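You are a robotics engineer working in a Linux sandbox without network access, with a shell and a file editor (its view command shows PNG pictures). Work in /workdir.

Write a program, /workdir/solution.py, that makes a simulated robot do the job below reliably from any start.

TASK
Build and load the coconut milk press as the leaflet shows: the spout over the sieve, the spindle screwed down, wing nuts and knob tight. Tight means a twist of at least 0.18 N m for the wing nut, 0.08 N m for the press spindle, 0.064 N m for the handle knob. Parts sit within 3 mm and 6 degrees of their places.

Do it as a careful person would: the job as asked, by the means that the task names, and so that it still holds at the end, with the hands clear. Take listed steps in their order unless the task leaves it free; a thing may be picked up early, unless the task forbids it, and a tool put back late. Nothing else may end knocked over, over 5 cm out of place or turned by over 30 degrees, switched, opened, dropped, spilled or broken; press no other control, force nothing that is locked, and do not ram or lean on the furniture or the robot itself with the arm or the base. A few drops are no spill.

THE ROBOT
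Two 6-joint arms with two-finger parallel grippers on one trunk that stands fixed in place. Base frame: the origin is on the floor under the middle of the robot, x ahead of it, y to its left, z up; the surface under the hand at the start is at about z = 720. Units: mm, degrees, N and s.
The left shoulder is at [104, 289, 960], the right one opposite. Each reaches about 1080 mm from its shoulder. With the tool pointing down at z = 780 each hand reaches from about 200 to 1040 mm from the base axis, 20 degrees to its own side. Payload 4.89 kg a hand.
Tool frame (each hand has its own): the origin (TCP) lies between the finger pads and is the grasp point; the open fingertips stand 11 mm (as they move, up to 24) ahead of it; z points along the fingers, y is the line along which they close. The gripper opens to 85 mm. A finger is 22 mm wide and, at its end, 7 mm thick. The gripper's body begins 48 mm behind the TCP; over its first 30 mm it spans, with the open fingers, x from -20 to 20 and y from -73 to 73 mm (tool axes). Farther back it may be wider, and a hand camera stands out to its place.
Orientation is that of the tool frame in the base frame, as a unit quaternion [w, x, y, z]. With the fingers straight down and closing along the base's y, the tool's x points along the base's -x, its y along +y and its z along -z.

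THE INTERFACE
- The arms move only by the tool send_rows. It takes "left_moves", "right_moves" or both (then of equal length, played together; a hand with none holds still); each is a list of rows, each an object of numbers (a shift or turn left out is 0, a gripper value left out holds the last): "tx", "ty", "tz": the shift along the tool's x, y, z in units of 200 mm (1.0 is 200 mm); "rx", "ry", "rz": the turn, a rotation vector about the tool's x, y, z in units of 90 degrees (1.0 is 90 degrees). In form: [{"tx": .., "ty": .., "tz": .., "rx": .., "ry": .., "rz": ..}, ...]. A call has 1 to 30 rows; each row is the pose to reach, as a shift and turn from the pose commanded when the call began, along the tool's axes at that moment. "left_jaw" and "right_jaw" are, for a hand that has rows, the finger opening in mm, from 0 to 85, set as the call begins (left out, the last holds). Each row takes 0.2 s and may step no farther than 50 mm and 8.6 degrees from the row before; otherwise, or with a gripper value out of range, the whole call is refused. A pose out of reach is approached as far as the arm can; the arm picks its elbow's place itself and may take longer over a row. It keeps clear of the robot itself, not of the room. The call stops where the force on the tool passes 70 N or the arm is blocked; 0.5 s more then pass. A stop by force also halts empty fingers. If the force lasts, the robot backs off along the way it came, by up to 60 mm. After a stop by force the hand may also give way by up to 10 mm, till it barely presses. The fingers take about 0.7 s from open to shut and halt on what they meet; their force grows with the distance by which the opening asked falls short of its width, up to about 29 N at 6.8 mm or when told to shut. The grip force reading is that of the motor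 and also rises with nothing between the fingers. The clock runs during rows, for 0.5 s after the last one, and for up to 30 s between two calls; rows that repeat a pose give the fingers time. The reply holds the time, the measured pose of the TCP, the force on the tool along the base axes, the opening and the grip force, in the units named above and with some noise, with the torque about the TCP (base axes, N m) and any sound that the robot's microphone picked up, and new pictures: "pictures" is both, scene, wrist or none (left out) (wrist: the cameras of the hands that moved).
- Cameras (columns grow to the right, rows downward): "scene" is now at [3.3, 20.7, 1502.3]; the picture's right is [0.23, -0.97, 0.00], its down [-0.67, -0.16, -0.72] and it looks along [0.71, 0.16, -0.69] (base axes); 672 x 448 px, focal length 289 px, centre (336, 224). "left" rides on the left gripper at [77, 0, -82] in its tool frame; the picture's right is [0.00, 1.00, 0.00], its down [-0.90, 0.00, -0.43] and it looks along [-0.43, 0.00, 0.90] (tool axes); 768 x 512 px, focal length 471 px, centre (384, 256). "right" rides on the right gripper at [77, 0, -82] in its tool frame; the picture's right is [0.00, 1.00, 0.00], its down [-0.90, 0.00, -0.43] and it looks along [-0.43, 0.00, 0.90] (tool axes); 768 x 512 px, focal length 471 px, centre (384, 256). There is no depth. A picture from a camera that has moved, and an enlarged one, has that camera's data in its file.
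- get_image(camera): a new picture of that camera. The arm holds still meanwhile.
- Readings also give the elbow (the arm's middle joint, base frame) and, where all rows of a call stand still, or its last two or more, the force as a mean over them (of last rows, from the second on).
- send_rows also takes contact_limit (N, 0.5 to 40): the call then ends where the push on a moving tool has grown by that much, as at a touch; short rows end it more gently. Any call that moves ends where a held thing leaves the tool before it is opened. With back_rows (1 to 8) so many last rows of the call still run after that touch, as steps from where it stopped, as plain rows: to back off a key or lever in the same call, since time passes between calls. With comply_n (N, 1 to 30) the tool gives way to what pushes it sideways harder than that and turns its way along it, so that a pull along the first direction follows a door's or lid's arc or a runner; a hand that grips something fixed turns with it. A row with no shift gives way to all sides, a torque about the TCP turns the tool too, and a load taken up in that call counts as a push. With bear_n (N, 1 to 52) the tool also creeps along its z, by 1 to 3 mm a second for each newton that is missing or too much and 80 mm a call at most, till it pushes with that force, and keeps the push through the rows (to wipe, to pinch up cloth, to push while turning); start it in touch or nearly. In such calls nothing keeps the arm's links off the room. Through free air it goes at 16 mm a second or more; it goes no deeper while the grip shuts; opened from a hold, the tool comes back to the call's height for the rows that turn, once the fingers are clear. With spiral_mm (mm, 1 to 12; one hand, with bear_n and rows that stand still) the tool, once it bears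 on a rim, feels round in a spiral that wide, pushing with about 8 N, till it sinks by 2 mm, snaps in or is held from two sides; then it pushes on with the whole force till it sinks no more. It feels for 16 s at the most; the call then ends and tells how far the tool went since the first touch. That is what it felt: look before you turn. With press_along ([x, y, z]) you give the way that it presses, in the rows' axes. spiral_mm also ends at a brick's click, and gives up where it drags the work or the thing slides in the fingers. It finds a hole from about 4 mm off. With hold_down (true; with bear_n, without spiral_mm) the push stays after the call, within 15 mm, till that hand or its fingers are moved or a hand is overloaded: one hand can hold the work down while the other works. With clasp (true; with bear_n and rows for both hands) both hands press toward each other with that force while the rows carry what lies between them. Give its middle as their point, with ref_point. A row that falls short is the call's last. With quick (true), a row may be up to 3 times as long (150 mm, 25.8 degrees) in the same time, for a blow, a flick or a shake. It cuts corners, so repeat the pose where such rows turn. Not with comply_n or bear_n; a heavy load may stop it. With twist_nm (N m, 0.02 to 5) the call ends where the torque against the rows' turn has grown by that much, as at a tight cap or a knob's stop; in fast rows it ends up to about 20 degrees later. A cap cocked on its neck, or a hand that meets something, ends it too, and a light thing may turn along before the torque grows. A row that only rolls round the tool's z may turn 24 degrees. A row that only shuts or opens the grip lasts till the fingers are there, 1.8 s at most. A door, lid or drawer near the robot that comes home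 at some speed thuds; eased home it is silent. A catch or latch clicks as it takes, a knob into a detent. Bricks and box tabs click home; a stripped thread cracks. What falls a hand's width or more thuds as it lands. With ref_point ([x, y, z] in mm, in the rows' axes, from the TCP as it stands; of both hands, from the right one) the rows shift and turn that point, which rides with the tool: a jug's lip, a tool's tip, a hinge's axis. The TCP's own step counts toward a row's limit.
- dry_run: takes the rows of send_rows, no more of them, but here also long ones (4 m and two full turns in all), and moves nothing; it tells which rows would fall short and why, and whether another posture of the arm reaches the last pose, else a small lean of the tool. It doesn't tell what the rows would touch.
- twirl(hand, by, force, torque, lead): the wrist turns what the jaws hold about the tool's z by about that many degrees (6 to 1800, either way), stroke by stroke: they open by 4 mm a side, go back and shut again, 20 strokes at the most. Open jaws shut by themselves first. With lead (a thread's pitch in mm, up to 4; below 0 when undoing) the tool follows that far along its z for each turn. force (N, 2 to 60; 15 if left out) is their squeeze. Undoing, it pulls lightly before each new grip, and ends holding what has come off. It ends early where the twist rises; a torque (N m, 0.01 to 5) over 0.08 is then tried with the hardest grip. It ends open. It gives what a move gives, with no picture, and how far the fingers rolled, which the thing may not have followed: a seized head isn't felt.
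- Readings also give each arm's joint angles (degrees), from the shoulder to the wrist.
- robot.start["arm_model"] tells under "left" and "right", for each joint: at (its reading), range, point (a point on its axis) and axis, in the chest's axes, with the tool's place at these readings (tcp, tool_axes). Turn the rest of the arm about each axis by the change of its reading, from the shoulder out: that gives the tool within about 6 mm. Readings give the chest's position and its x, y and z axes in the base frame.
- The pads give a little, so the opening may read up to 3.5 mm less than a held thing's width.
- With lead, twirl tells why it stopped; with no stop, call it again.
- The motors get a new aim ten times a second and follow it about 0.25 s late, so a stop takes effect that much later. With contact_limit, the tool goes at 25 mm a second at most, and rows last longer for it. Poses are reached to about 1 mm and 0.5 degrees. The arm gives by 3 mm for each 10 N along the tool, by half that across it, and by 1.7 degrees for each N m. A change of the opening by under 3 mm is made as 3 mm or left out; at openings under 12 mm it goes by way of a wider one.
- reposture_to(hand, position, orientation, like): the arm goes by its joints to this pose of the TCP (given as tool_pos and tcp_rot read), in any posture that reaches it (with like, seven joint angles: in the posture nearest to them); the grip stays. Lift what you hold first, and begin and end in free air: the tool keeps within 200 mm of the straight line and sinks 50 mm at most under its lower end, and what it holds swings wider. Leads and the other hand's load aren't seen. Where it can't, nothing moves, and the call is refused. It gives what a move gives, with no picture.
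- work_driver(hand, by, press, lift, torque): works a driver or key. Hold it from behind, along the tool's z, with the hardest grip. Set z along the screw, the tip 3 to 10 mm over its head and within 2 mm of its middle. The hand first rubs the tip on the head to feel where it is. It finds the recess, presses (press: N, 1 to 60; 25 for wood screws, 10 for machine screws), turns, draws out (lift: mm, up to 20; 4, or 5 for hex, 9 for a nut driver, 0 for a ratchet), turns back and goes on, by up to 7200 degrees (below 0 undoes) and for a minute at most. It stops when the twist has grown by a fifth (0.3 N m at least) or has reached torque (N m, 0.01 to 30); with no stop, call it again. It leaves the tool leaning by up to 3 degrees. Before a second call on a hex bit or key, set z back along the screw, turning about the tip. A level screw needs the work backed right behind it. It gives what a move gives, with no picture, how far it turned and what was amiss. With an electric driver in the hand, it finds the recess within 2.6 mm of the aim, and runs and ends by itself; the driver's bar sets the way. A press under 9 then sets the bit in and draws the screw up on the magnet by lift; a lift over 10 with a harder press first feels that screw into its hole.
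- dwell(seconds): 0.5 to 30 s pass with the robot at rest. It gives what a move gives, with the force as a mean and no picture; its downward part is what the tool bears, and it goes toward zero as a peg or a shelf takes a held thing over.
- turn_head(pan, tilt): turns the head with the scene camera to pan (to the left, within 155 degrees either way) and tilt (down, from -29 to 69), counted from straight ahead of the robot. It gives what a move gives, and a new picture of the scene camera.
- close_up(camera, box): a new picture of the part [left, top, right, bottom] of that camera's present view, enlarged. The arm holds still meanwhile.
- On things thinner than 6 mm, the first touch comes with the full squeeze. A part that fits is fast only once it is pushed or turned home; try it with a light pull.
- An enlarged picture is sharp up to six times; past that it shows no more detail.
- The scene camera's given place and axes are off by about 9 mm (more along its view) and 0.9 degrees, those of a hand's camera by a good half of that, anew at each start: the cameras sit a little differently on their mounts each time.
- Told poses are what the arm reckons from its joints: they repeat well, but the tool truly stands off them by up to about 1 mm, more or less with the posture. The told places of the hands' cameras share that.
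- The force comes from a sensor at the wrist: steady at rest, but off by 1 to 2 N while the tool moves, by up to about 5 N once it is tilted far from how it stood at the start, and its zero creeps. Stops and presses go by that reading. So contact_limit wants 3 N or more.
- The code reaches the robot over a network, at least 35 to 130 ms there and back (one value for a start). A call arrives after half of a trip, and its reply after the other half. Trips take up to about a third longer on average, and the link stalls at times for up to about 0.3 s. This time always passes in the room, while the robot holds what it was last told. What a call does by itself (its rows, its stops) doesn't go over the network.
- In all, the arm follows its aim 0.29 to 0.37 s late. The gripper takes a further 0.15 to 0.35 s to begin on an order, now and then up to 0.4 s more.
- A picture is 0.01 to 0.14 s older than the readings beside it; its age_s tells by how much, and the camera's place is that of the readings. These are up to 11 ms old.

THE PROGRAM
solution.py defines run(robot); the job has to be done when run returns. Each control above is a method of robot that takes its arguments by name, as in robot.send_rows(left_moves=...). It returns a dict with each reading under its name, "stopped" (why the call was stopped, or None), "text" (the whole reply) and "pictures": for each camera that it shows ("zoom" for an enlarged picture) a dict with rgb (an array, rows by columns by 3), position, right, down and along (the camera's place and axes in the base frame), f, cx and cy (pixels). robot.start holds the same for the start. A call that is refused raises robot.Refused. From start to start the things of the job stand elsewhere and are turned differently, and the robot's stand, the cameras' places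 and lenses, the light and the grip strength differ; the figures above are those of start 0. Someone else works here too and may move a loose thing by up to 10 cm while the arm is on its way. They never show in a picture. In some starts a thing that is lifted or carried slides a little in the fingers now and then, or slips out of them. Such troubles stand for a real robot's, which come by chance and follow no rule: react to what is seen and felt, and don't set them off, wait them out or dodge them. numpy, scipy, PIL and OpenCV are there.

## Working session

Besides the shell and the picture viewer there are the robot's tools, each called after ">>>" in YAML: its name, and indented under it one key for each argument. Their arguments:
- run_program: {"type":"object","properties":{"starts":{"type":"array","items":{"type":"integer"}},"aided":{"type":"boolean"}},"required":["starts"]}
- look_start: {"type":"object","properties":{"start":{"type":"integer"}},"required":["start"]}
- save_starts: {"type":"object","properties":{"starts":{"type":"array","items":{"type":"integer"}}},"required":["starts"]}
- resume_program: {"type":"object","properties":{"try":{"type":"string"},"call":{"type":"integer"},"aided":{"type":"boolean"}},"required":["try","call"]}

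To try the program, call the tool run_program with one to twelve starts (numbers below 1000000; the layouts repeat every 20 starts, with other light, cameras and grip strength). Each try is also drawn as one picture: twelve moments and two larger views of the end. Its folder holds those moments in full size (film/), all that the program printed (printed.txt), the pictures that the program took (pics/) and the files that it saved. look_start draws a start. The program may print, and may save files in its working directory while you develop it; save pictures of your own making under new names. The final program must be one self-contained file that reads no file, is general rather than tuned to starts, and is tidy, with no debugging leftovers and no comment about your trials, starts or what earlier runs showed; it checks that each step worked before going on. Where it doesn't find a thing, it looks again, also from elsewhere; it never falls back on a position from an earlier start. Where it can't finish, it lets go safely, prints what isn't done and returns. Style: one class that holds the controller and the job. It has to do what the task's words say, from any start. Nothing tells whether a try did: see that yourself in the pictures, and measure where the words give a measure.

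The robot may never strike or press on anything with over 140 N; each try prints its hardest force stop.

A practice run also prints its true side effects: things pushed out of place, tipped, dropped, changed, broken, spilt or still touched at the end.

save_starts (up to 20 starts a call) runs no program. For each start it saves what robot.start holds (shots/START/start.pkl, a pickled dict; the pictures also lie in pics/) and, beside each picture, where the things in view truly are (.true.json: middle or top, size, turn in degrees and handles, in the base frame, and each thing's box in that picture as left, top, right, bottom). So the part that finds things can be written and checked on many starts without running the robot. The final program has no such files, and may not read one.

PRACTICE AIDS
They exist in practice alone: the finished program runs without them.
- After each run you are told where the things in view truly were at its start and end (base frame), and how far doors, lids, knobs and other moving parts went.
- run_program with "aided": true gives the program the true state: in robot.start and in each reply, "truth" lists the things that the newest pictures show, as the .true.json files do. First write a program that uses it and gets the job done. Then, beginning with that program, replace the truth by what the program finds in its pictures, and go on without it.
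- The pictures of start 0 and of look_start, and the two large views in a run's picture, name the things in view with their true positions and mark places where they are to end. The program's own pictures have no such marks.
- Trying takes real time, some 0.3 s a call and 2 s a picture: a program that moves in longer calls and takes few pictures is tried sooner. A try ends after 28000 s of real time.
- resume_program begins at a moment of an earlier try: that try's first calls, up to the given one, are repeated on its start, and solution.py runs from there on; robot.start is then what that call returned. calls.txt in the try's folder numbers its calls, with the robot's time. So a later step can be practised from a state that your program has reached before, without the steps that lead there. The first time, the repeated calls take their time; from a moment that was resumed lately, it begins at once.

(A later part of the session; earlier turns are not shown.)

View /workdir/runs/002_start1/pics/000_scene.png

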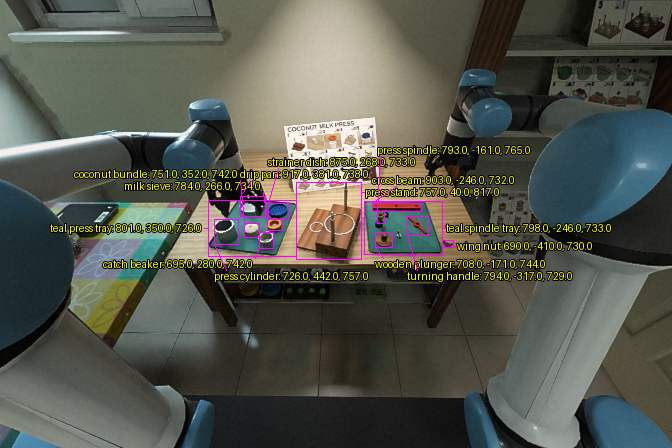

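```bash
cd /workdir; cat > tl.py <<'E'
import json,pickle
for s in range(20):
    T={}
    st=pickle.load(open(f'shots/{s}/start.pkl','rb'))
    print('--- start',s, st['left_tool_pos'],st['right_tool_pos'],st['head pan, tilt'],[round(st['pictures'][c]['f']) for c in ('scene','left','right')], st['chest position'], st['pictures']['scene']['position'])
    seen=set()
    for c in ('scene','left','right'):
        d=json.load(open(f'shots/{s}/pics/000_{c}.true.json'))
        for t in d['things']:
            k=(t['name'],tuple(t['centre']))
            if k in seen: continue
            seen.add(k)
            print(f"   {t['name']:18s}",t['centre'],t['size'],t['yaw'],t['tilt'],t['foot_top_z'],{a:b for a,b in t.items() if a not in('name','centre','size','yaw','tilt','foot_top_z','box')})
E
python3 tl.py | head -190
cat > solution.py <<'E'
import numpy as np
def run(robot):
    r=robot.close_up(camera='scene',box=[320,112,430,200])
    r=robot.close_up(camera='scene',box=[325,115,385,160])
    r=robot.close_up(camera='scene',box=[325,150,385,195])
    r=robot.close_up(camera='scene',box=[300,165,400,260])
    r=robot.close_up(camera='scene',box=[220,180,320,260])
    r=robot.close_up(camera='scene',box=[380,205,480,290])
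    print(r['text'])
    print({k:v for k,v in r['pictures']['zoom'].items() if k!='rgb'}, r['pictures']['zoom']['rgb'].shape)
    print([a for a in dir(robot) if not a.startswith('_')])
E
```

```text
--- start 0 [614.0, 465.8, 1075.6] [557.9, -49.4, 1002.1] [13.0, 43.6] [289, 471, 471] [0.0, 0.1, 959.8] [   3.3   20.7 1502.3]
   press stand        [790.0, 154.0, 817.0] [230.0, 200.0, 195.0] -176.0 0 [720.0, 915.0] {}
   catch beaker       [698.0, 368.0, 742.0] [55.0, 55.0, 36.0] -76.0 0 [724.0, 760.0] {}
   milk sieve         [785.0, 389.0, 734.0] [58.0, 58.0, 21.0] -76.0 0 [724.0, 745.0] {}
   drip pan           [811.0, 545.0, 737.0] [104.0, 138.0, 26.0] -76.0 0 [724.0, 750.0] {}
   strainer dish      [869.0, 426.0, 733.0] [81.0, 81.0, 19.0] -76.0 0 [724.0, 743.0] {}
   press cylinder     [665.0, 530.0, 757.0] [72.0, 72.0, 66.0] -76.0 0 [724.0, 790.0] {}
   coconut bundle     [722.0, 456.0, 742.0] [56.0, 56.0, 36.0] -76.0 0 [724.0, 760.0] {}
   wooden plunger     [652.0, -54.0, 744.0] [64.0, 64.0, 40.0] -86.0 0 [724.0, 764.0] {}
   cross beam         [851.0, -117.0, 732.0] [210.0, 30.0, 16.0] -86.0 0 [724.0, 740.0] {}
   turning handle     [789.0, -166.0, 729.0] [116.0, 28.0, 11.0] -86.0 0 [724.0, 735.0] {}
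   wing nut           [738.0, -245.0, 734.0] [38.0, 17.0, 21.0] -155.0 0 [724.0, 745.0] {}
   wing nut           [669.0, -153.0, 734.0] [38.0, 17.0, 21.0] -156.0 0 [724.0, 745.0] {}
   press spindle      [736.0, -39.0, 765.0] [27.0, 27.0, 81.0] -86.0 0 [724.0, 805.0] {}
   handle knob        [626.0, -219.0, 733.0] [26.0, 26.0, 18.0] 118.0 0 [724.0, 742.0] {}
   teal spindle tray  [746.0, -123.0, 733.0] [275.0, 300.0, 26.0] -86.0 0 [720.0, 746.0] {}
   teal press tray    [769.0, 473.0, 726.0] [275.0, 300.0, 12.0] -76.0 0 [720.0, 732.0] {}
--- start 1 [559.4, 274.1, 1004.7] [709.2, -331.8, 1019.8] [0.8, 43.3] [272, 471, 471] [0.1, -0.2, 959.9] [5.9000e+00 1.2000e+00 1.5027e+03]
   press stand        [757.0, 40.0, 817.0] [230.0, 200.0, 195.0] 164.0 0 [720.0, 915.0] {}
   catch beaker       [695.0, 280.0, 742.0] [55.0, 55.0, 36.0] -99.0 0 [724.0, 760.0] {}
   milk sieve         [784.0, 266.0, 734.0] [58.0, 58.0, 21.0] -99.0 0 [724.0, 745.0] {}
   drip pan           [917.0, 381.0, 738.0] [104.0, 138.0, 26.0] 85.0 1 [724.0, 752.0] {}
   strainer dish      [875.0, 268.0, 733.0] [81.0, 81.0, 19.0] -99.0 0 [724.0, 743.0] {}
   press cylinder     [726.0, 442.0, 757.0] [72.0, 72.0, 66.0] -99.0 0 [724.0, 790.0] {}
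   coconut bundle     [751.0, 352.0, 742.0] [56.0, 56.0, 36.0] -99.0 0 [724.0, 760.0] {}
   wooden plunger     [708.0, -171.0, 744.0] [64.0, 64.0, 40.0] -90.0 0 [724.0, 764.0] {}
   cross beam         [903.0, -246.0, 732.0] [210.0, 30.0, 16.0] -90.0 0 [724.0, 740.0] {}
   turning handle     [794.0, -317.0, 729.0] [116.0, 28.0, 11.0] -151.0 0 [724.0, 735.0] {}
   wing nut           [731.0, -233.0, 734.0] [38.0, 17.0, 21.0] 10.0 0 [724.0, 745.0] {}
   wing nut           [690.0, -410.0, 730.0] [38.0, 17.0, 21.0] 54.0 0 [720.0, 741.0] {}
   press spindle      [793.0, -161.0, 765.0] [27.0, 27.0, 81.0] -90.0 0 [724.0, 805.0] {}
   handle knob        [853.0, -195.0, 733.0] [26.0, 26.0, 18.0] -31.0 0 [724.0, 742.0] {}
   teal spindle tray  [798.0, -246.0, 733.0] [275.0, 300.0, 26.0] -90.0 0 [720.0, 746.0] {}
   teal press tray    [801.0, 350.0, 726.0] [275.0, 300.0, 12.0] -99.0 0 [720.0, 732.0] {}
--- start 2 [630.2, 428.6, 1051.0] [632.1, -174.1, 981.2] [2.6, 35.4] [340, 471, 471] [0.0, -0.1, 960.0] [  12.2    4.4 1515.8]
   press stand        [802.0, 144.0, 817.0] [230.0, 200.0, 195.0] -93.0 0 [720.0, 915.0] {}
   catch beaker       [670.0, 363.0, 742.0] [55.0, 55.0, 36.0] -95.0 0 [724.0, 760.0] {}
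   milk sieve         [760.0, 354.0, 734.0] [58.0, 58.0, 21.0] -95.0 0 [724.0, 745.0] {}
   drip pan           [836.0, 493.0, 737.0] [104.0, 138.0, 26.0] -95.0 0 [724.0, 750.0] {}
   strainer dish      [851.0, 361.0, 733.0] [81.0, 81.0, 19.0] -95.0 0 [724.0, 743.0] {}
   press cylinder     [692.0, 526.0, 757.0] [72.0, 72.0, 66.0] -95.0 0 [724.0, 790.0] {}
   coconut bundle     [722.0, 438.0, 742.0] [56.0, 56.0, 36.0] -95.0 0 [724.0, 760.0] {}
   wooden plunger     [658.0, -71.0, 744.0] [64.0, 64.0, 40.0] -90.0 0 [724.0, 764.0] {}
   cross beam         [868.0, -163.0, 732.0] [210.0, 30.0, 16.0] -91.0 0 [724.0, 740.0] {}
   turning handle     [788.0, -191.0, 729.0] [116.0, 28.0, 11.0] -90.0 0 [724.0, 735.0] {}
   wing nut           [725.0, -140.0, 734.0] [38.0, 17.0, 21.0] -74.0 0 [724.0, 745.0] {}
   wing nut           [614.0, -206.0, 734.0] [38.0, 17.0, 21.0] -104.0 0 [724.0, 745.0] {}
   press spindle      [743.0, -61.0, 765.0] [27.0, 27.0, 81.0] -90.0 0 [724.0, 805.0] {}
   handle knob        [739.0, -248.0, 733.0] [26.0, 26.0, 18.0] -37.0 0 [724.0, 742.0] {}
   teal spindle tray  [748.0, -146.0, 733.0] [275.0, 300.0, 26.0] -90.0 0 [720.0, 746.0] {}
   teal press tray    [773.0, 438.0, 726.0] [275.0, 300.0, 12.0] -95.0 0 [720.0, 732.0] {}
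--- start 3 [596.1, 243.2, 986.9] [590.4, -226.7, 1018.0] [5.6, 44.2] [256, 471, 471] [-0.1, 0.0, 960.2] [   4.7    9.  1501.3]
   press stand        [730.0, 40.0, 817.0] [230.0, 200.0, 195.0] 177.0 0 [720.0, 915.0] {}
   catch beaker       [685.0, 305.0, 742.0] [55.0, 55.0, 36.0] -100.0 0 [724.0, 760.0] {}
   milk sieve         [774.0, 289.0, 734.0] [58.0, 58.0, 21.0] -100.0 0 [724.0, 745.0] {}
   drip pan           [887.0, 425.0, 737.0] [104.0, 138.0, 26.0] -51.0 0 [724.0, 750.0] {}
   strainer dish      [865.0, 288.0, 733.0] [81.0, 81.0, 19.0] -100.0 0 [724.0, 743.0] {}
   press cylinder     [721.0, 466.0, 757.0] [72.0, 72.0, 66.0] -100.0 0 [724.0, 790.0] {}
   coconut bundle     [743.0, 376.0, 742.0] [56.0, 56.0, 36.0] -100.0 0 [724.0, 760.0] {}
   wooden plunger     [658.0, -171.0, 744.0] [64.0, 64.0, 40.0] -90.0 0 [724.0, 764.0] {}
   cross beam         [853.0, -246.0, 732.0] [210.0, 30.0, 16.0] -90.0 0 [724.0, 740.0] {}
   turning handle     [788.0, -291.0, 729.0] [116.0, 28.0, 11.0] -90.0 0 [724.0, 735.0] {}
   wing nut           [670.0, -298.0, 734.0] [38.0, 17.0, 21.0] -58.0 0 [724.0, 745.0] {}
   wing nut           [635.0, -359.0, 734.0] [38.0, 17.0, 21.0] 101.0 0 [724.0, 745.0] {}
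   press spindle      [743.0, -161.0, 765.0] [27.0, 27.0, 81.0] -90.0 0 [724.0, 805.0] {}
   handle knob        [710.0, -402.0, 729.0] [26.0, 26.0, 18.0] -161.0 0 [720.0, 738.0] {}
   teal spindle tray  [748.0, -246.0, 733.0] [275.0, 300.0, 26.0] -90.0 0 [720.0, 746.0] {}
   teal press tray    [794.0, 372.0, 726.0] [275.0, 300.0, 12.0] -100.0 0 [720.0, 732.0] {}
--- start 4 [538.8, 154.0, 1000.5] [583.4, -301.9, 1064.6] [1.0, 43.9] [257, 471, 471] [-0.1, 0.1, 959.9] [   5.4    1.6 1501.8]
   press stand        [759.0, -62.0, 817.0] [230.0, 200.0, 195.0] 11.0 0 [720.0, 915.0] {}
   catch beaker       [685.0, 216.0, 742.0] [55.0, 55.0, 36.0] -106.0 0 [724.0, 760.0] {}
   milk sieve         [772.0, 191.0, 734.0] [58.0, 58.0, 21.0] -106.0 0 [724.0, 745.0] {}
   drip pan           [872.0, 313.0, 737.0] [104.0, 138.0, 26.0] -106.0 0 [724.0, 750.0] {}
   strainer dish      [862.0, 181.0, 733.0] [81.0, 81.0, 19.0] -106.0 0 [724.0, 743.0] {}
   press cylinder     [737.0, 373.0, 757.0] [72.0, 72.0, 66.0] -106.0 0 [724.0, 790.0] {}
   coconut bundle     [750.0, 280.0, 742.0] [56.0, 56.0, 36.0] -106.0 0 [724.0, 760.0] {}
   wooden plunger     [708.0, -271.0, 744.0] [64.0, 64.0, 40.0] -90.0 0 [724.0, 764.0] {}
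   cross beam         [903.0, -346.0, 732.0] [210.0, 30.0, 16.0] -90.0 0 [724.0, 740.0] {}
   turning handle     [758.0, -511.0, 725.0] [116.0, 28.0, 11.0] -179.0 0 [720.0, 731.0] {}
   wing nut           [719.0, -384.0, 734.0] [38.0, 17.0, 21.0] 158.0 0 [724.0, 745.0] {}
   wing nut           [780.0, -309.0, 734.0] [38.0, 17.0, 21.0] 179.0 0 [724.0, 745.0] {}
   press spindle      [793.0, -261.0, 765.0] [27.0, 27.0, 81.0] -90.0 0 [724.0, 805.0] {}
   handle knob        [780.0, -441.0, 733.0] [26.0, 26.0, 18.0] -153.0 0 [724.0, 742.0] {}
   teal press tray    [800.0, 271.0, 726.0] [275.0, 300.0, 12.0] -106.0 0 [720.0, 732.0] {}
   teal spindle tray  [798.0, -346.0, 733.0] [275.0, 300.0, 26.0] -90.0 0 [720.0, 746.0] {}
--- start 5 [649.1, 377.4, 1060.3] [613.0, -161.5, 1008.1] [6.8, 41.6] [314, 471, 471] [-0.1, 0.1, 959.9] [   6.8   11.  1505.5]
   press stand        [826.0, 147.0, 817.0] [230.0, 200.0, 195.0] 165.0 0 [720.0, 915.0] {}
   catch beaker       [667.0, 382.0, 742.0] [55.0, 55.0, 36.0] -85.0 0 [724.0, 760.0] {}
   milk sieve         [757.0, 390.0, 734.0] [58.0, 58.0, 21.0] -85.0 0 [724.0, 745.0] {}
   drip pan           [807.0, 540.0, 737.0] [104.0, 138.0, 26.0] -85.0 0 [724.0, 750.0] {}
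   strainer dish      [845.0, 413.0, 733.0] [81.0, 81.0, 19.0] -85.0 0 [724.0, 743.0] {}
   press cylinder     [660.0, 547.0, 757.0] [72.0, 72.0, 66.0] -85.0 0 [724.0, 790.0] {}
   coconut bundle     [705.0, 465.0, 742.0] [56.0, 56.0, 36.0] -85.0 0 [724.0, 760.0] {}
   wooden plunger     [658.0, -71.0, 744.0] [64.0, 64.0, 40.0] -90.0 0 [724.0, 764.0] {}
   cross beam         [853.0, -146.0, 732.0] [210.0, 30.0, 16.0] -90.0 0 [724.0, 740.0] {}
   turning handle     [762.0, -250.0, 729.0] [116.0, 28.0, 11.0] -2.0 0 [724.0, 735.0] {}
   wing nut           [681.0, -171.0, 734.0] [38.0, 17.0, 21.0] -73.0 0 [724.0, 745.0] {}
   wing nut           [787.0, -92.0, 734.0] [38.0, 17.0, 21.0] -64.0 0 [724.0, 745.0] {}
   press spindle      [743.0, -61.0, 765.0] [27.0, 27.0, 81.0] -90.0 0 [724.0, 805.0] {}
   handle knob        [727.0, -308.0, 729.0] [26.0, 26.0, 18.0] -142.0 0 [720.0, 738.0] {}
   teal spindle tray  [748.0, -146.0, 733.0] [275.0, 300.0, 26.0] -90.0 0 [720.0, 746.0] {}
   teal press tray    [754.0, 475.0, 726.0] [275.0, 300.0, 12.0] -85.0 0 [720.0, 732.0] {}
--- start 6 [703.8, 237.6, 989.8] [649.9, -272.1, 1090.3] [-4.6, 44.6] [302, 471, 471] [-0.0, 0.1, 960.1] [   4.4   -7.3 1500.6]
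   press stand        [748.0, -22.0, 817.0] [230.0, 200.0, 195.0] -176.0 0 [720.0, 915.0] {}
   catch beaker       [618.0, 232.0, 742.0] [55.0, 55.0, 36.0] -101.0 0 [724.0, 760.0] {}
   milk sieve         [706.0, 215.0, 734.0] [58.0, 58.0, 21.0] -101.0 0 [724.0, 745.0] {}
   drip pan           [796.0, 344.0, 737.0] [104.0, 138.0, 26.0] -101.0 0 [724.0, 750.0] {}
   strainer dish      [797.0, 212.0, 733.0] [81.0, 81.0, 19.0] -101.0 0 [724.0, 743.0] {}
   press cylinder     [657.0, 393.0, 757.0] [72.0, 72.0, 66.0] -101.0 0 [724.0, 790.0] {}
   coconut bundle     [677.0, 302.0, 742.0] [56.0, 56.0, 36.0] -101.0 0 [724.0, 760.0] {}
   wooden plunger     [614.0, -218.0, 744.0] [64.0, 64.0, 40.0] -89.0 0 [724.0, 764.0] {}
   cross beam         [810.0, -291.0, 732.0] [210.0, 30.0, 16.0] -89.0 0 [724.0, 740.0] {}
   turning handle     [724.0, -390.0, 729.0] [116.0, 28.0, 11.0] 168.0 0 [724.0, 735.0] {}
   wing nut           [576.0, -450.0, 730.0] [38.0, 17.0, 21.0] 35.0 0 [720.0, 741.0] {}
   wing nut           [669.0, -293.0, 734.0] [38.0, 17.0, 21.0] -89.0 0 [724.0, 745.0] {}
   press spindle      [699.0, -207.0, 765.0] [27.0, 27.0, 81.0] -89.0 0 [724.0, 805.0] {}
   handle knob        [628.0, -384.0, 733.0] [26.0, 26.0, 18.0] -93.0 0 [724.0, 742.0] {}
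   teal press tray    [727.0, 297.0, 726.0] [275.0, 300.0, 12.0] -101.0 0 [720.0, 732.0] {}
   teal spindle tray  [705.0, -292.0, 733.0] [275.0, 300.0, 26.0] -89.0 0 [720.0, 746.0] {}
--- start 7 [529.6, 332.2, 983.6] [542.4, -140.7, 1090.0] [0.2, 33.9] [272, 471, 471] [-0.2, 0.1, 959.9] [1.3300e+01 3.0000e-01 1.5185e+03]
   press stand        [718.0, 54.0, 817.0] [230.0, 200.0, 195.0] 168.0 0 [720.0, 915.0] {}
   catch beaker       [609.0, 270.0, 742.0] [55.0, 55.0, 36.0] -86.0 0 [724.0, 760.0] {}
   milk sieve         [699.0, 276.0, 734.0] [58.0, 58.0, 21.0] -86.0 0 [724.0, 745.0] {}
   drip pan           [752.0, 425.0, 737.0] [104.0, 138.0, 26.0] -86.0 0 [724.0, 750.0] {}
   strainer dish      [788.0, 297.0, 733.0] [81.0, 81.0, 19.0] -86.0 0 [724.0, 743.0] {}
   press cylinder     [605.0, 435.0, 757.0] [72.0, 72.0, 66.0] -86.0 0 [724.0, 790.0] {}
   coconut bundle     [648.0, 353.0, 742.0] [56.0, 56.0, 36.0] -86.0 0 [724.0, 760.0] {}
   wooden plunger     [629.0, -160.0, 744.0] [64.0, 64.0, 40.0] -105.0 0 [724.0, 764.0] {}
   cross beam         [798.0, -281.0, 732.0] [210.0, 30.0, 16.0] -105.0 0 [724.0, 740.0] {}
   turning handle     [730.0, -271.0, 729.0] [116.0, 28.0, 11.0] -128.0 0 [724.0, 735.0] {}
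   wing nut           [647.0, -224.0, 734.0] [38.0, 17.0, 21.0] 0.0 0 [724.0, 745.0] {}
   wing nut           [697.0, -383.0, 734.0] [38.0, 17.0, 21.0] 173.0 0 [724.0, 745.0] {}
   press spindle      [713.0, -171.0, 765.0] [27.0, 27.0, 81.0] -105.0 0 [724.0, 805.0] {}
   handle knob        [570.0, -218.0, 733.0] [26.0, 26.0, 18.0] -115.0 0 [724.0, 742.0] {}
   teal press tray    [698.0, 361.0, 726.0] [275.0, 300.0, 12.0] -86.0 0 [720.0, 732.0] {}
   teal spindle tray  [697.0, -255.0, 733.0] [275.0, 300.0, 26.0] -105.0 0 [720.0, 746.0] {}
--- start 8 [559.5, 265.5, 992.4] [579.6, -312.9, 1036.7] [8.0, 40.3] [303, 471, 471] [-0.1, -0.1, 960.0] [   7.6   13.2 1507.7]
   press stand        [832.0, -57.0, 817.0] [230.0, 200.0, 195.0] -81.0 0 [720.0, 915.0] {}
   catch beaker       [707.0, 220.0, 742.0] [55.0, 55.0, 36.0] -107.0 0 [724.0, 760.0] {}
   milk sieve         [794.0, 194.0, 734.0] [58.0, 58.0, 21.0] -107.0 0 [724.0, 745.0] {}
   drip pan           [896.0, 315.0, 737.0] [104.0, 138.0, 26.0] -107.0 0 [724.0, 750.0] {}
   strainer dish      [884.0, 182.0, 733.0] [81.0, 81.0, 19.0] -107.0 0 [724.0, 743.0] {}
   press cylinder     [761.0, 376.0, 757.0] [72.0, 72.0, 66.0] -107.0 0 [724.0, 790.0] {}
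   coconut bundle     [773.0, 283.0, 742.0] [56.0, 56.0, 36.0] -107.0 0 [724.0, 760.0] {}
   wooden plunger     [693.0, -277.0, 744.0] [64.0, 64.0, 40.0] -88.0 0 [724.0, 764.0] {}
   cross beam         [890.0, -346.0, 732.0] [210.0, 30.0, 16.0] -88.0 0 [724.0, 740.0] {}
   turning handle     [767.0, -438.0, 729.0] [116.0, 28.0, 11.0] 148.0 0 [724.0, 735.0] {}
   wing nut           [663.0, -396.0, 734.0] [38.0, 17.0, 21.0] 3.0 0 [724.0, 745.0] {}
   wing nut           [741.0, -346.0, 734.0] [38.0, 17.0, 21.0] -173.0 0 [724.0, 745.0] {}
   press spindle      [777.0, -265.0, 765.0] [27.0, 27.0, 81.0] -88.0 0 [724.0, 805.0] {}
   handle knob        [693.0, -342.0, 733.0] [26.0, 26.0, 18.0] 178.0 0 [724.0, 742.0] {}
   teal spindle tray  [785.0, -349.0, 733.0] [275.0, 300.0, 26.0] -88.0 0 [720.0, 746.0] {}
   teal press tray    [823.0, 274.0, 726.0] [275.0, 300.0, 12.0] -107.0 0 [720.0, 732.0] {}
--- start 9 [652.2, 325.2, 1038.5] [553.8, -243.6, 1035.7] [-3.8, 41.3] [323, 471, 471] [0.1, 0.0, 959.9] [   7.5   -6.2 1505.9]
   press stand        [832.0, 3.0, 817.0] [230.0, 200.0, 195.0] -88.0 0 [720.0, 915.0] {}
   catch beaker       [716.0, 241.0, 742.0] [55.0, 55.0, 36.0] -99.0 0 [724.0, 760.0] {}
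   milk sieve         [805.0, 226.0, 734.0] [58.0, 58.0, 21.0] -99.0 0 [724.0, 745.0] {}
   drip pan           [896.0, 358.0, 737.0] [104.0, 138.0, 26.0] 178.0 0 [724.0, 750.0] {}
   strainer dish      [896.0, 226.0, 733.0] [81.0, 81.0, 19.0] -99.0 0 [724.0, 743.0] {}
   press cylinder     [750.0, 402.0, 757.0] [72.0, 72.0, 66.0] -99.0 0 [724.0, 790.0] {}
   coconut bundle     [774.0, 312.0, 742.0] [56.0, 56.0, 36.0] -99.0 0 [724.0, 760.0] {}
   wooden plunger     [716.0, -210.0, 744.0] [64.0, 64.0, 40.0] -88.0 0 [724.0, 764.0] {}
   cross beam         [914.0, -278.0, 732.0] [210.0, 30.0, 16.0] -88.0 0 [724.0, 740.0] {}
   turning handle     [825.0, -377.0, 729.0] [116.0, 28.0, 11.0] -179.0 0 [724.0, 735.0] {}
   wing nut           [823.0, -290.0, 734.0] [38.0, 17.0, 21.0] 10.0 0 [724.0, 745.0] {}
   wing nut           [683.0, -298.0, 734.0] [38.0, 17.0, 21.0] -51.0 0 [724.0, 745.0] {}
   press spindle      [801.0, -197.0, 765.0] [27.0, 27.0, 81.0] -88.0 0 [724.0, 805.0] {}
   handle knob        [673.0, -461.0, 729.0] [26.0, 26.0, 18.0] -47.0 0 [720.0, 738.0] {}
   teal press tray    [824.0, 309.0, 726.0] [275.0, 300.0, 12.0] -99.0 0 [720.0, 732.0] {}
   teal spindle tray  [809.0, -282.0, 733.0] [275.0, 300.0, 26.0] -88.0 0 [720.0, 746.0] {}
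--- start 10 [534.7, 338.8, 1088.7] [673.5, -265.1, 1009.9] [6.7, 42.7] [345, 471, 471] [-0.0, 0.2, 960.1] [   5.8   10.8 1503.6]
   press stand        [776.0, 42.0, 817.0] [230.0, 200.0, 195.0] -6.0 0 [720.0, 915.0] {}
   catch beaker       [698.0, 323.0, 742.0] [55.0, 55.0, 36.0] -102.0 0 [724.0, 760.0] {}
   milk sieve         [786.0, 304.0, 734.0] [58.0, 58.0, 21.0] -102.0 0 [724.0, 745.0] {}
   drip pan           [877.0, 433.0, 737.0] [104.0, 138.0, 26.0] -102.0 0 [724.0, 750.0] {}
   strainer dish      [877.0, 300.0, 733.0] [81.0, 81.0, 19.0] -102.0 0 [724.0, 743.0] {}
   press cylinder     [739.0, 483.0, 757.0] [72.0, 72.0, 66.0] -102.0 0 [724.0, 790.0] {}
   coconut bundle     [758.0, 392.0, 742.0] [56.0, 56.0, 36.0] -102.0 0 [724.0, 760.0] {}
   wooden plunger     [727.0, -159.0, 744.0] [64.0, 64.0, 40.0] -91.0 0 [724.0, 764.0] {}
   cross beam         [920.0, -238.0, 732.0] [210.0, 30.0, 16.0] -91.0 0 [724.0, 740.0] {}
   turning handle     [731.0, -305.0, 729.0] [116.0, 28.0, 11.0] 87.0 0 [724.0, 735.0] {}
   wing nut           [806.0, -205.0, 734.0] [38.0, 17.0, 21.0] 108.0 0 [724.0, 745.0] {}
   wing nut           [785.0, -279.0, 734.0] [38.0, 17.0, 21.0] -56.0 0 [724.0, 745.0] {}
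   press spindle      [812.0, -151.0, 765.0] [27.0, 27.0, 81.0] -91.0 0 [724.0, 805.0] {}
   handle knob        [823.0, -393.0, 729.0] [26.0, 26.0, 18.0] 3.0 0 [720.0, 738.0] {}
   teal spindle tray  [815.0, -236.0, 733.0] [275.0, 300.0, 26.0] -91.0 0 [720.0, 746.0] {}
--- start 11 [634.3, 298.6, 1003.6] [628.0, -214.0, 1060.3] [0.1, 45.0] [317, 471, 471] [0.0, 0.1, 960.2] [4.4e+00 1.0e-01 1.5e+03]
   press stand        [720.0, -5.0, 817.0] [230.0, 200.0, 195.0] -96.0 0 [720.0, 915.0] {}
   catch beaker       [591.0, 261.0, 742.0] [55.0, 55.0, 36.0] -103.0 0 [724.0, 760.0] {}
   milk sieve         [679.0, 240.0, 734.0] [58.0, 58.0, 21.0] -103.0 0 [724.0, 745.0] {}
```

```bash
cd /workdir; python3 tl.py | tail -n +188 | grep -E "start|stand|pan|beam|handle|tray|nut|bundle"
```

```text
   press stand        [720.0, -5.0, 817.0] [230.0, 200.0, 195.0] -96.0 0 [720.0, 915.0] {}
   drip pan           [806.0, 382.0, 738.0] [104.0, 138.0, 26.0] 74.0 1 [724.0, 752.0] {}
   coconut bundle     [653.0, 329.0, 742.0] [56.0, 56.0, 36.0] -103.0 0 [724.0, 760.0] {}
   cross beam         [815.0, -285.0, 732.0] [210.0, 30.0, 16.0] -88.0 0 [724.0, 740.0] {}
   turning handle     [758.0, -348.0, 729.0] [116.0, 28.0, 11.0] -76.0 0 [724.0, 735.0] {}
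   wing nut           [710.0, -254.0, 734.0] [38.0, 17.0, 21.0] 0.0 0 [724.0, 745.0] {}
   wing nut           [580.0, -462.0, 730.0] [38.0, 17.0, 21.0] -93.0 0 [720.0, 741.0] {}
   handle knob        [620.0, -363.0, 733.0] [26.0, 26.0, 18.0] -131.0 0 [724.0, 742.0] {}
   teal press tray    [703.0, 322.0, 726.0] [275.0, 300.0, 12.0] -103.0 0 [720.0, 732.0] {}
   teal spindle tray  [710.0, -289.0, 733.0] [275.0, 300.0, 26.0] -88.0 0 [720.0, 746.0] {}
--- start 12 [569.5, 296.6, 1024.0] [499.6, -255.0, 1083.7] [1.9, 43.8] [259, 471, 471] [0.0, 0.1, 960.1] [  11.     3.3 1496.5]
   press stand        [860.0, 3.0, 817.0] [230.0, 200.0, 195.0] -97.0 0 [720.0, 915.0] {}
   drip pan           [845.0, 351.0, 737.0] [104.0, 138.0, 26.0] -88.0 0 [724.0, 750.0] {}
   coconut bundle     [740.0, 282.0, 742.0] [56.0, 56.0, 36.0] -88.0 0 [724.0, 760.0] {}
   cross beam         [903.0, -301.0, 732.0] [210.0, 30.0, 16.0] -95.0 0 [724.0, 740.0] {}
   turning handle     [823.0, -352.0, 729.0] [116.0, 28.0, 11.0] 60.0 0 [724.0, 735.0] {}
   wing nut           [667.0, -294.0, 734.0] [38.0, 17.0, 21.0] -143.0 0 [724.0, 745.0] {}
   wing nut           [711.0, -411.0, 734.0] [38.0, 17.0, 21.0] 17.0 0 [724.0, 745.0] {}
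   handle knob        [789.0, -253.0, 733.0] [26.0, 26.0, 18.0] 160.0 0 [724.0, 742.0] {}
   teal press tray    [789.0, 289.0, 726.0] [275.0, 300.0, 12.0] -88.0 0 [720.0, 732.0] {}
--- start 13 [618.0, 211.2, 1031.6] [623.8, -357.7, 1012.9] [1.7, 45.2] [279, 471, 471] [0.2, -0.1, 959.9] [   4.     2.7 1499.6]
   press stand        [775.0, -45.0, 817.0] [230.0, 200.0, 195.0] -176.0 0 [720.0, 915.0] {}
   drip pan           [777.0, 318.0, 737.0] [104.0, 138.0, 26.0] -105.0 0 [724.0, 750.0] {}
   coconut bundle     [655.0, 284.0, 742.0] [56.0, 56.0, 36.0] -105.0 0 [724.0, 760.0] {}
   cross beam         [804.0, -368.0, 732.0] [210.0, 30.0, 16.0] -98.0 0 [724.0, 740.0] {}
   turning handle     [734.0, -404.0, 729.0] [116.0, 28.0, 11.0] -98.0 0 [724.0, 735.0] {}
   wing nut           [606.0, -441.0, 734.0] [38.0, 17.0, 21.0] -5.0 0 [724.0, 745.0] {}
   wing nut           [564.0, -393.0, 734.0] [38.0, 17.0, 21.0] 168.0 0 [724.0, 745.0] {}
   handle knob        [693.0, -354.0, 733.0] [26.0, 26.0, 18.0] -56.0 0 [724.0, 742.0] {}
   teal spindle tray  [700.0, -354.0, 733.0] [275.0, 300.0, 26.0] -98.0 0 [720.0, 746.0] {}
   teal press tray    [705.0, 276.0, 726.0] [275.0, 300.0, 12.0] -105.0 0 [720.0, 732.0] {}
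--- start 14 [525.4, 195.0, 1070.7] [618.5, -292.7, 1037.7] [-6.7, 45.3] [254, 471, 471] [-0.2, 0.2, 959.9] [   3.5  -10.5 1499.6]
   press stand        [777.0, -78.0, 817.0] [230.0, 200.0, 195.0] 179.0 0 [720.0, 915.0] {}
   drip pan           [779.0, 317.0, 737.0] [104.0, 138.0, 26.0] -106.0 0 [724.0, 750.0] {}
   coconut bundle     [657.0, 284.0, 742.0] [56.0, 56.0, 36.0] -106.0 0 [724.0, 760.0] {}
   cross beam         [788.0, -337.0, 732.0] [210.0, 30.0, 16.0] -88.0 0 [724.0, 740.0] {}
   turning handle     [699.0, -325.0, 729.0] [116.0, 28.0, 11.0] -11.0 0 [724.0, 735.0] {}
   wing nut           [698.0, -397.0, 734.0] [38.0, 17.0, 21.0] 73.0 0 [724.0, 745.0] {}
   wing nut           [689.0, -452.0, 734.0] [38.0, 17.0, 21.0] -48.0 0 [724.0, 745.0] {}
   handle knob        [573.0, -509.0, 729.0] [26.0, 26.0, 18.0] -161.0 0 [720.0, 738.0] {}
   teal spindle tray  [683.0, -340.0, 733.0] [275.0, 300.0, 26.0] -88.0 0 [720.0, 746.0] {}
   teal press tray    [707.0, 275.0, 726.0] [275.0, 300.0, 12.0] -106.0 0 [720.0, 732.0] {}
--- start 15 [587.3, 302.5, 1088.2] [538.9, -249.5, 1026.9] [2.5, 46.8] [301, 471, 471] [-0.1, -0.1, 959.8] [   2.5    3.9 1497.2]
   press stand        [687.0, -20.0, 817.0] [230.0, 200.0, 195.0] -91.0 0 [720.0, 915.0] {}
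   drip pan           [697.0, 363.0, 737.0] [104.0, 138.0, 26.0] -9.0 0 [724.0, 750.0] {}
   coconut bundle     [586.0, 307.0, 742.0] [56.0, 56.0, 36.0] -98.0 0 [724.0, 760.0] {}
   cross beam         [752.0, -302.0, 732.0] [210.0, 30.0, 16.0] -91.0 0 [724.0, 740.0] {}
   turning handle     [689.0, -270.0, 729.0] [116.0, 28.0, 11.0] 85.0 0 [724.0, 735.0] {}
   wing nut           [630.0, -293.0, 734.0] [38.0, 17.0, 21.0] -163.0 0 [724.0, 745.0] {}
   wing nut           [515.0, -342.0, 735.0] [38.0, 17.0, 21.0] 166.0 2 [723.0, 746.0] {}
   handle knob        [613.0, -398.0, 733.0] [26.0, 26.0, 18.0] 117.0 0 [724.0, 742.0] {}
   teal spindle tray  [647.0, -300.0, 733.0] [275.0, 300.0, 26.0] -91.0 0 [720.0, 746.0] {}
   teal press tray    [636.0, 306.0, 726.0] [275.0, 300.0, 12.0] -98.0 0 [720.0, 732.0] {}
--- start 16 [660.3, 225.7, 1072.8] [526.6, -191.4, 1064.1] [-3.6, 43.2] [251, 471, 471] [-0.1, -0.0, 960.1] [   5.9   -5.8 1502.9]
   press stand        [824.0, -58.0, 817.0] [230.0, 200.0, 195.0] -91.0 0 [720.0, 915.0] {}
   drip pan           [829.0, 301.0, 737.0] [104.0, 138.0, 26.0] -99.0 0 [724.0, 750.0] {}
   coconut bundle     [713.0, 254.0, 742.0] [56.0, 56.0, 36.0] -99.0 0 [724.0, 760.0] {}
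   cross beam         [847.0, -333.0, 732.0] [210.0, 30.0, 16.0] -86.0 0 [724.0, 740.0] {}
   turning handle     [795.0, -349.0, 729.0] [116.0, 28.0, 11.0] -78.0 0 [724.0, 735.0] {}
   wing nut           [665.0, -359.0, 734.0] [38.0, 17.0, 21.0] 86.0 0 [724.0, 745.0] {}
   wing nut           [703.0, -447.0, 734.0] [38.0, 17.0, 21.0] 123.0 0 [724.0, 745.0] {}
   handle knob        [622.0, -369.0, 733.0] [26.0, 26.0, 18.0] 163.0 0 [724.0, 742.0] {}
   teal press tray    [763.0, 251.0, 726.0] [275.0, 300.0, 12.0] -99.0 0 [720.0, 732.0] {}
   teal spindle tray  [742.0, -339.0, 733.0] [275.0, 300.0, 26.0] -86.0 0 [720.0, 746.0] {}
--- start 17 [624.6, 353.2, 992.2] [529.4, -184.1, 1061.3] [-3.0, 45.0] [287, 471, 471] [0.2, -0.0, 960.1] [   4.3   -4.8 1500. ]
   press stand        [852.0, -4.0, 817.0] [230.0, 200.0, 195.0] 81.0 0 [720.0, 915.0] {}
   drip pan           [855.0, 349.0, 737.0] [104.0, 138.0, 26.0] -96.0 0 [724.0, 750.0] {}
   coconut bundle     [741.0, 295.0, 742.0] [56.0, 56.0, 36.0] -96.0 0 [724.0, 760.0] {}
   cross beam         [918.0, -308.0, 732.0] [210.0, 30.0, 16.0] -89.0 0 [724.0, 740.0] {}
   turning handle     [834.0, -308.0, 729.0] [116.0, 28.0, 11.0] 92.0 0 [724.0, 735.0] {}
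   wing nut           [712.0, -423.0, 734.0] [38.0, 17.0, 21.0] -99.0 0 [724.0, 745.0] {}
   wing nut           [782.0, -297.0, 734.0] [38.0, 17.0, 21.0] -98.0 0 [724.0, 745.0] {}
   handle knob        [863.0, -419.0, 733.0] [26.0, 26.0, 18.0] -148.0 0 [724.0, 742.0] {}
   teal press tray    [792.0, 295.0, 726.0] [275.0, 300.0, 12.0] -96.0 0 [720.0, 732.0] {}
--- start 18 [543.9, 256.7, 1064.4] [525.7, -194.3, 1045.0] [4.0, 42.3] [333, 471, 471] [-0.0, -0.0, 960.1] [   9.9    6.8 1501.5]
   press stand        [920.0, 84.0, 817.0] [230.0, 200.0, 195.0] 91.0 0 [720.0, 915.0] {}
   drip pan           [894.0, 463.0, 737.0] [104.0, 138.0, 26.0] -97.0 0 [724.0, 750.0] {}
   coconut bundle     [779.0, 411.0, 742.0] [56.0, 56.0, 36.0] -97.0 0 [724.0, 760.0] {}
   cross beam         [949.0, -167.0, 732.0] [210.0, 30.0, 16.0] -92.0 0 [724.0, 740.0] {}
   turning handle     [845.0, -354.0, 725.0] [116.0, 28.0, 11.0] -175.0 0 [720.0, 731.0] {}
   wing nut           [801.0, -271.0, 734.0] [38.0, 17.0, 21.0] -6.0 0 [724.0, 745.0] {}
   wing nut           [744.0, -307.0, 734.0] [38.0, 17.0, 21.0] 147.0 0 [724.0, 745.0] {}
   handle knob        [816.0, -219.0, 733.0] [26.0, 26.0, 18.0] -15.0 0 [724.0, 742.0] {}
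--- start 19 [653.7, 331.3, 985.7] [609.6, -254.8, 1025.7] [6.7, 38.2] [323, 471, 471] [0.0, -0.0, 959.9] [   9.6   11.3 1511.1]
   press stand        [706.0, -8.0, 817.0] [230.0, 200.0, 195.0] 1.0 0 [720.0, 915.0] {}
   drip pan           [760.0, 343.0, 737.0] [104.0, 138.0, 26.0] -84.0 0 [724.0, 750.0] {}
   coconut bundle     [659.0, 267.0, 742.0] [56.0, 56.0, 36.0] -84.0 0 [724.0, 760.0] {}
   cross beam         [799.0, -293.0, 732.0] [210.0, 30.0, 16.0] -92.0 0 [724.0, 740.0] {}
   turning handle     [733.0, -363.0, 729.0] [116.0, 28.0, 11.0] 72.0 0 [724.0, 735.0] {}
   wing nut           [648.0, -288.0, 734.0] [38.0, 17.0, 21.0] 131.0 0 [724.0, 745.0] {}
   wing nut           [640.0, -458.0, 730.0] [38.0, 17.0, 21.0] 8.0 0 [720.0, 741.0] {}
   handle knob        [638.0, -405.0, 733.0] [26.0, 26.0, 18.0] -21.0 0 [724.0, 742.0] {}
   teal press tray    [708.0, 278.0, 726.0] [275.0, 300.0, 12.0] -84.0 0 [720.0, 732.0] {}
   teal spindle tray  [694.0, -288.0, 733.0] [275.0, 300.0, 26.0] -92.0 0 [720.0, 746.0] {}
```

>>> run_program:
  starts: [0]
  aided: true

```text
start 0: the program ran to its end; ended at 1 s after 6 calls; force stops 0; side effects: none; picture: runs/003_start0/film.png
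truly, at the start (base frame, mm): press stand middle [790.0, 154.0, 817.0], turned -176.0 degrees; catch beaker middle [698.0, 368.0, 742.0], turned -76.0 degrees; milk sieve middle [785.0, 389.0, 734.0], turned -76.0 degrees; drip pan middle [811.0, 545.0, 737.0], turned -76.0 degrees; strainer dish middle [869.0, 426.0, 733.0], turned -76.0 degrees; press cylinder middle [665.0, 530.0, 757.0], turned -76.0 degrees; coconut bundle middle [722.0, 456.0, 742.0], turned -76.0 degrees; wooden plunger middle [652.0, -54.0, 744.0], turned -86.0 degrees; cross beam middle [851.0, -117.0, 732.0], turned -86.0 degrees; turning handle middle [789.0, -166.0, 729.0], turned -86.0 degrees; wing nut middle [738.0, -245.0, 734.0], turned -155.0 degrees; wing nut middle [669.0, -153.0, 734.0], turned -156.0 degrees; press spindle middle [736.0, -39.0, 765.0], turned -86.0 degrees; handle knob middle [626.0, -219.0, 733.0], turned 118.0 degrees; teal spindle tray middle [746.0, -123.0, 733.0], turned -86.0 degrees; teal press tray middle [769.0, 473.0, 726.0], turned -76.0 degrees
truly, at the end (base frame, mm): press stand middle [790.0, 154.0, 817.0], turned -176.0 degrees; catch beaker middle [698.0, 368.0, 742.0], turned -76.0 degrees; milk sieve middle [785.0, 389.0, 734.0], turned -76.0 degrees; drip pan middle [811.0, 545.0, 737.0], turned -76.0 degrees; strainer dish middle [869.0, 426.0, 733.0], turned -76.0 degrees; press cylinder middle [665.0, 530.0, 757.0], turned -76.0 degrees; coconut bundle middle [722.0, 456.0, 742.0], turned -76.0 degrees; wooden plunger middle [652.0, -54.0, 744.0], turned -86.0 degrees; cross beam middle [851.0, -117.0, 732.0], turned -86.0 degrees; turning handle middle [789.0, -166.0, 729.0], turned -86.0 degrees; wing nut middle [738.0, -245.0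, 734.0], turned -155.0 degrees; wing nut middle [669.0, -153.0, 734.0], turned -156.0 degrees; press spindle middle [736.0, -39.0, 765.0], turned -86.0 degrees; handle knob middle [626.0, -219.0, 733.0], turned 118.0 degrees; teal spindle tray middle [746.0, -123.0, 733.0], turned -86.0 degrees; teal press tray middle [769.0, 473.0, 726.0], turned -76.0 degrees
5.27 times; it has an f, cx and cy of its own
{'position': array([   3.3,   20.7, 1502.3]), 'right': array([ 0.2252, -0.9743,  0.    ]), 'down': array([-0.6714, -0.1552, -0.7247]), 'along': array([ 0.706 ,  0.1632, -0.6891]), 'f': 1521.8, 'cx': -159.4, 'cy': 100.1, 'age_s': 0.03} (448, 672, 3)
['Refused', 'start']
```

```bash
cd /workdir; ls -R runs/003_start0; cat runs/003_start0/calls.txt; cat runs/003_start0/printed.txt
```

```text
runs/003_start0:
calls.txt
film
film.png
pics
printed.txt
solution.py

runs/003_start0/film:
00_0s.png
01_0s.png
02_0s.png
03_0s.png
04_0s.png
05_0s.png
06_1s.png
07_1s.png
08_1s.png
09_1s.png
10_1s.png
11_1s.png

runs/003_start0/pics:
000_left.json
000_left.png
000_right.json
000_right.png
000_scene.json
000_scene.png
001_zoom.json
001_zoom.png
002_zoom.json
002_zoom.png
003_zoom.json
003_zoom.png
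004_zoom.json
004_zoom.png
005_zoom.json
005_zoom.png
006_zoom.json
006_zoom.png
1 0.1 s close_up
2 0.2 s close_up
3 0.3 s close_up
4 0.4 s close_up
5 0.5 s close_up
6 0.6 s close_up
5.27 times; it has an f, cx and cy of its own
{'position': array([   3.3,   20.7, 1502.3]), 'right': array([ 0.2252, -0.9743,  0.    ]), 'down': array([-0.6714, -0.1552, -0.7247]), 'along': array([ 0.706 ,  0.1632, -0.6891]), 'f': 1521.8, 'cx': -159.4, 'cy': 100.1, 'age_s': 0.03} (448, 672, 3)
['Refused', 'start']
```

View /workdir/runs/003_start0/pics/001_zoom.png

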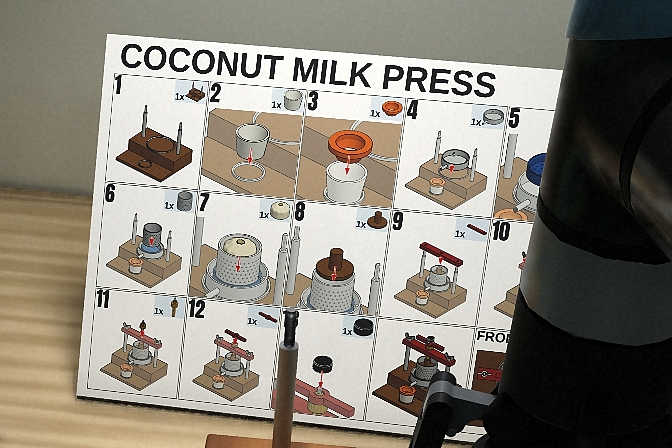

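View /workdir/runs/003_start0/pics/004_zoom.png

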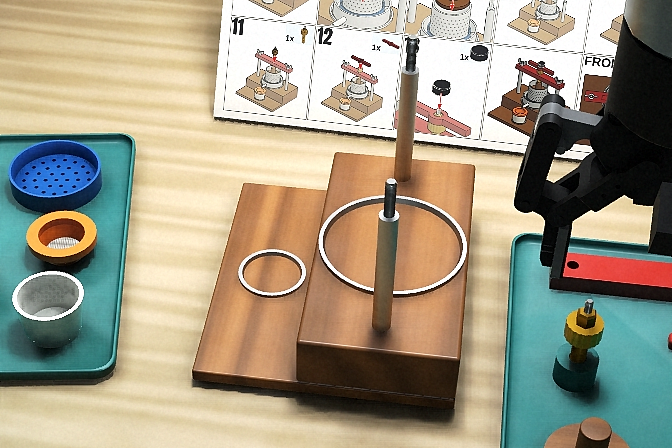

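View /workdir/runs/003_start0/film.png

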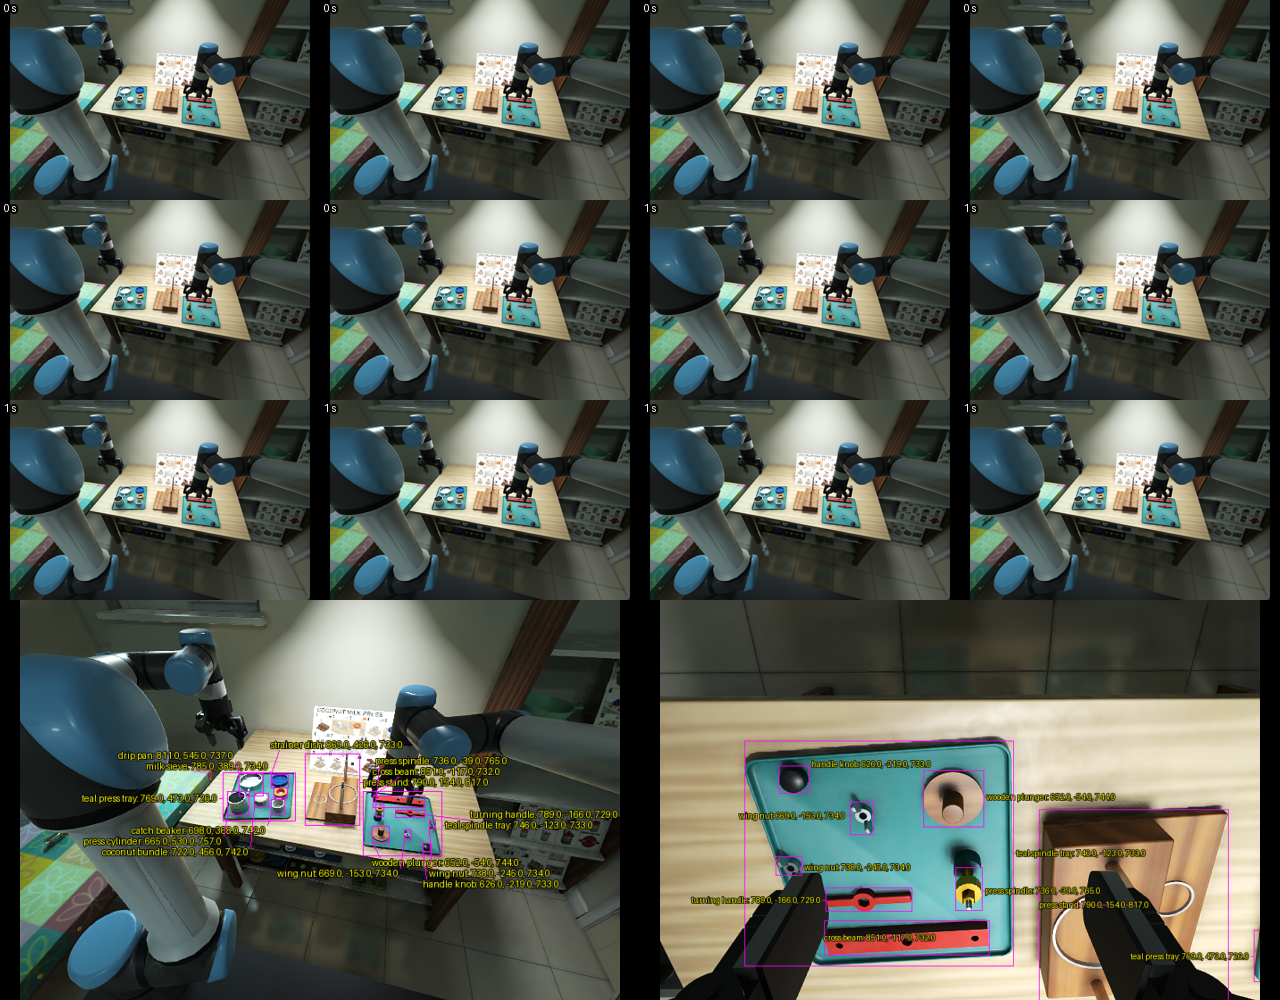

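```bash
cd /workdir; mkdir -p dev; cat > dev/base.py <<'E'
import numpy as np, time
from scipy.spatial.transform import Rotation as Rot
def Rq(q): return Rot.from_quat([q[1],q[2],q[3],q[0]]).as_matrix()
def Rz(d): return Rot.from_euler('z',d,degrees=True).as_matrix()
def Ry(d): return Rot.from_euler('y',d,degrees=True).as_matrix()
def Rx(d): return Rot.from_euler('x',d,degrees=True).as_matrix()
DOWN=np.diag([-1.,1,-1])
CAM=np.array([77.,0,-82]); CAMA=np.array([-0.4305,0,0.9026])
class B:
    def __init__(s,robot):
        s.robot=robot; s.r=robot.start; s.n=0
        s.truth=robot.start.get('truth')
    def call(s,name,**k):
        r=getattr(s.robot,name)(**k); s.n+=1
        if 'left_tool_pos' in r: s.r=r
        if r.get('truth'): s.truth=r['truth']
        return r
    def pose(s,h): return np.array(s.r[h+'_tool_pos'],float),Rq(s.r[h+'_tcp_rot'])
    def rows(s,h,p,R,step=40,rstep=8):
        p0,R0=s.pose(h)
        d=R0.T@(np.asarray(p,float)-p0); w=Rot.from_matrix(R0.T@R).as_rotvec(degrees=True)
        n=int(max(1,np.ceil(np.linalg.norm(d)/step),np.ceil(np.linalg.norm(w)/rstep)))
        return [dict(zip(('tx','ty','tz','rx','ry','rz'),map(float,np.r_[d/200,w/90]*(i+1)/n))) for i in range(n)]
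    def go(s,h,p,R=None,jaw=None,step=40,hold=0,**k):
        if R is None: R=s.pose(h)[1]
        while True:
            rows=s.rows(h,p,R,step)
            last=len(rows)+hold<=30
            rows=rows[:30-hold]+[rows[:30-hold][-1]]*hold
            a={h+'_moves':rows}
            if jaw is not None: a[h+'_jaw']=jaw
            r=s.call('send_rows',**a,**k)
            if last or r['stopped']: return r
    def show(s,h,tag=''):
        r=s.r
        print(f"[{s.n}] {tag} t={r['t']} p={r[h+'_tool_pos']} F={r[h+'_contact_force']} T={r[h+'_wrist_torque']} w={r[h+'_gripper_width']} g={r[h+'_gripper_force']} q={r[h+'_joint angles']} stop={r['stopped']}")
    def thing(s,name,i=0):
        T=s.truth['things'] if isinstance(s.truth,dict) else s.truth
        return [t for t in T if t['name']==name][i]
    def lookat(s,h,target,dist,yaw=0,pitch=0,**k):
        R=Rz(yaw)@Ry(-pitch)@DOWN
        p=np.asarray(target,float)-R@(CAM+dist*CAMA)
        return s.go(h,p,R,**k)
    def zoomat(s,h,pic,X,half):
        d=np.asarray(X,float)-pic['position']; z=d@pic['along']
        u=pic['cx']+pic['f']*(d@pic['right'])/z; v=pic['cy']+pic['f']*(d@pic['down'])/z
        w=half*pic['f']/z; H,W=pic['rgb'].shape[:2]
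        box=[max(0,u-1.5*w),max(0,v-w),min(W,u+1.5*w),min(H,v+w)]
        return s.call('close_up',camera=h,box=[float(b) for b in box])
E
cat > dev/p1.py <<'E'
def run(robot):
    b=B(robot)
    print(type(b.truth), str(b.truth)[:300])
    r=b.go('right',[560,-300,1100]); print(r['text']); print(r.keys())
    r=b.call('close_up',camera='scene',box=[322,112,440,200])
    # leaflet by left wrist
    r=b.go('left',[650,300,1100])
    R=Ry(-35)@DOWN
    r=b.go('left',[800,180,1040],R,jaw=85)
    r=b.call('get_image',camera='left'); print(r['text'])
E
cat dev/base.py dev/p1.py > solution.py
```

```text
(no output)
```

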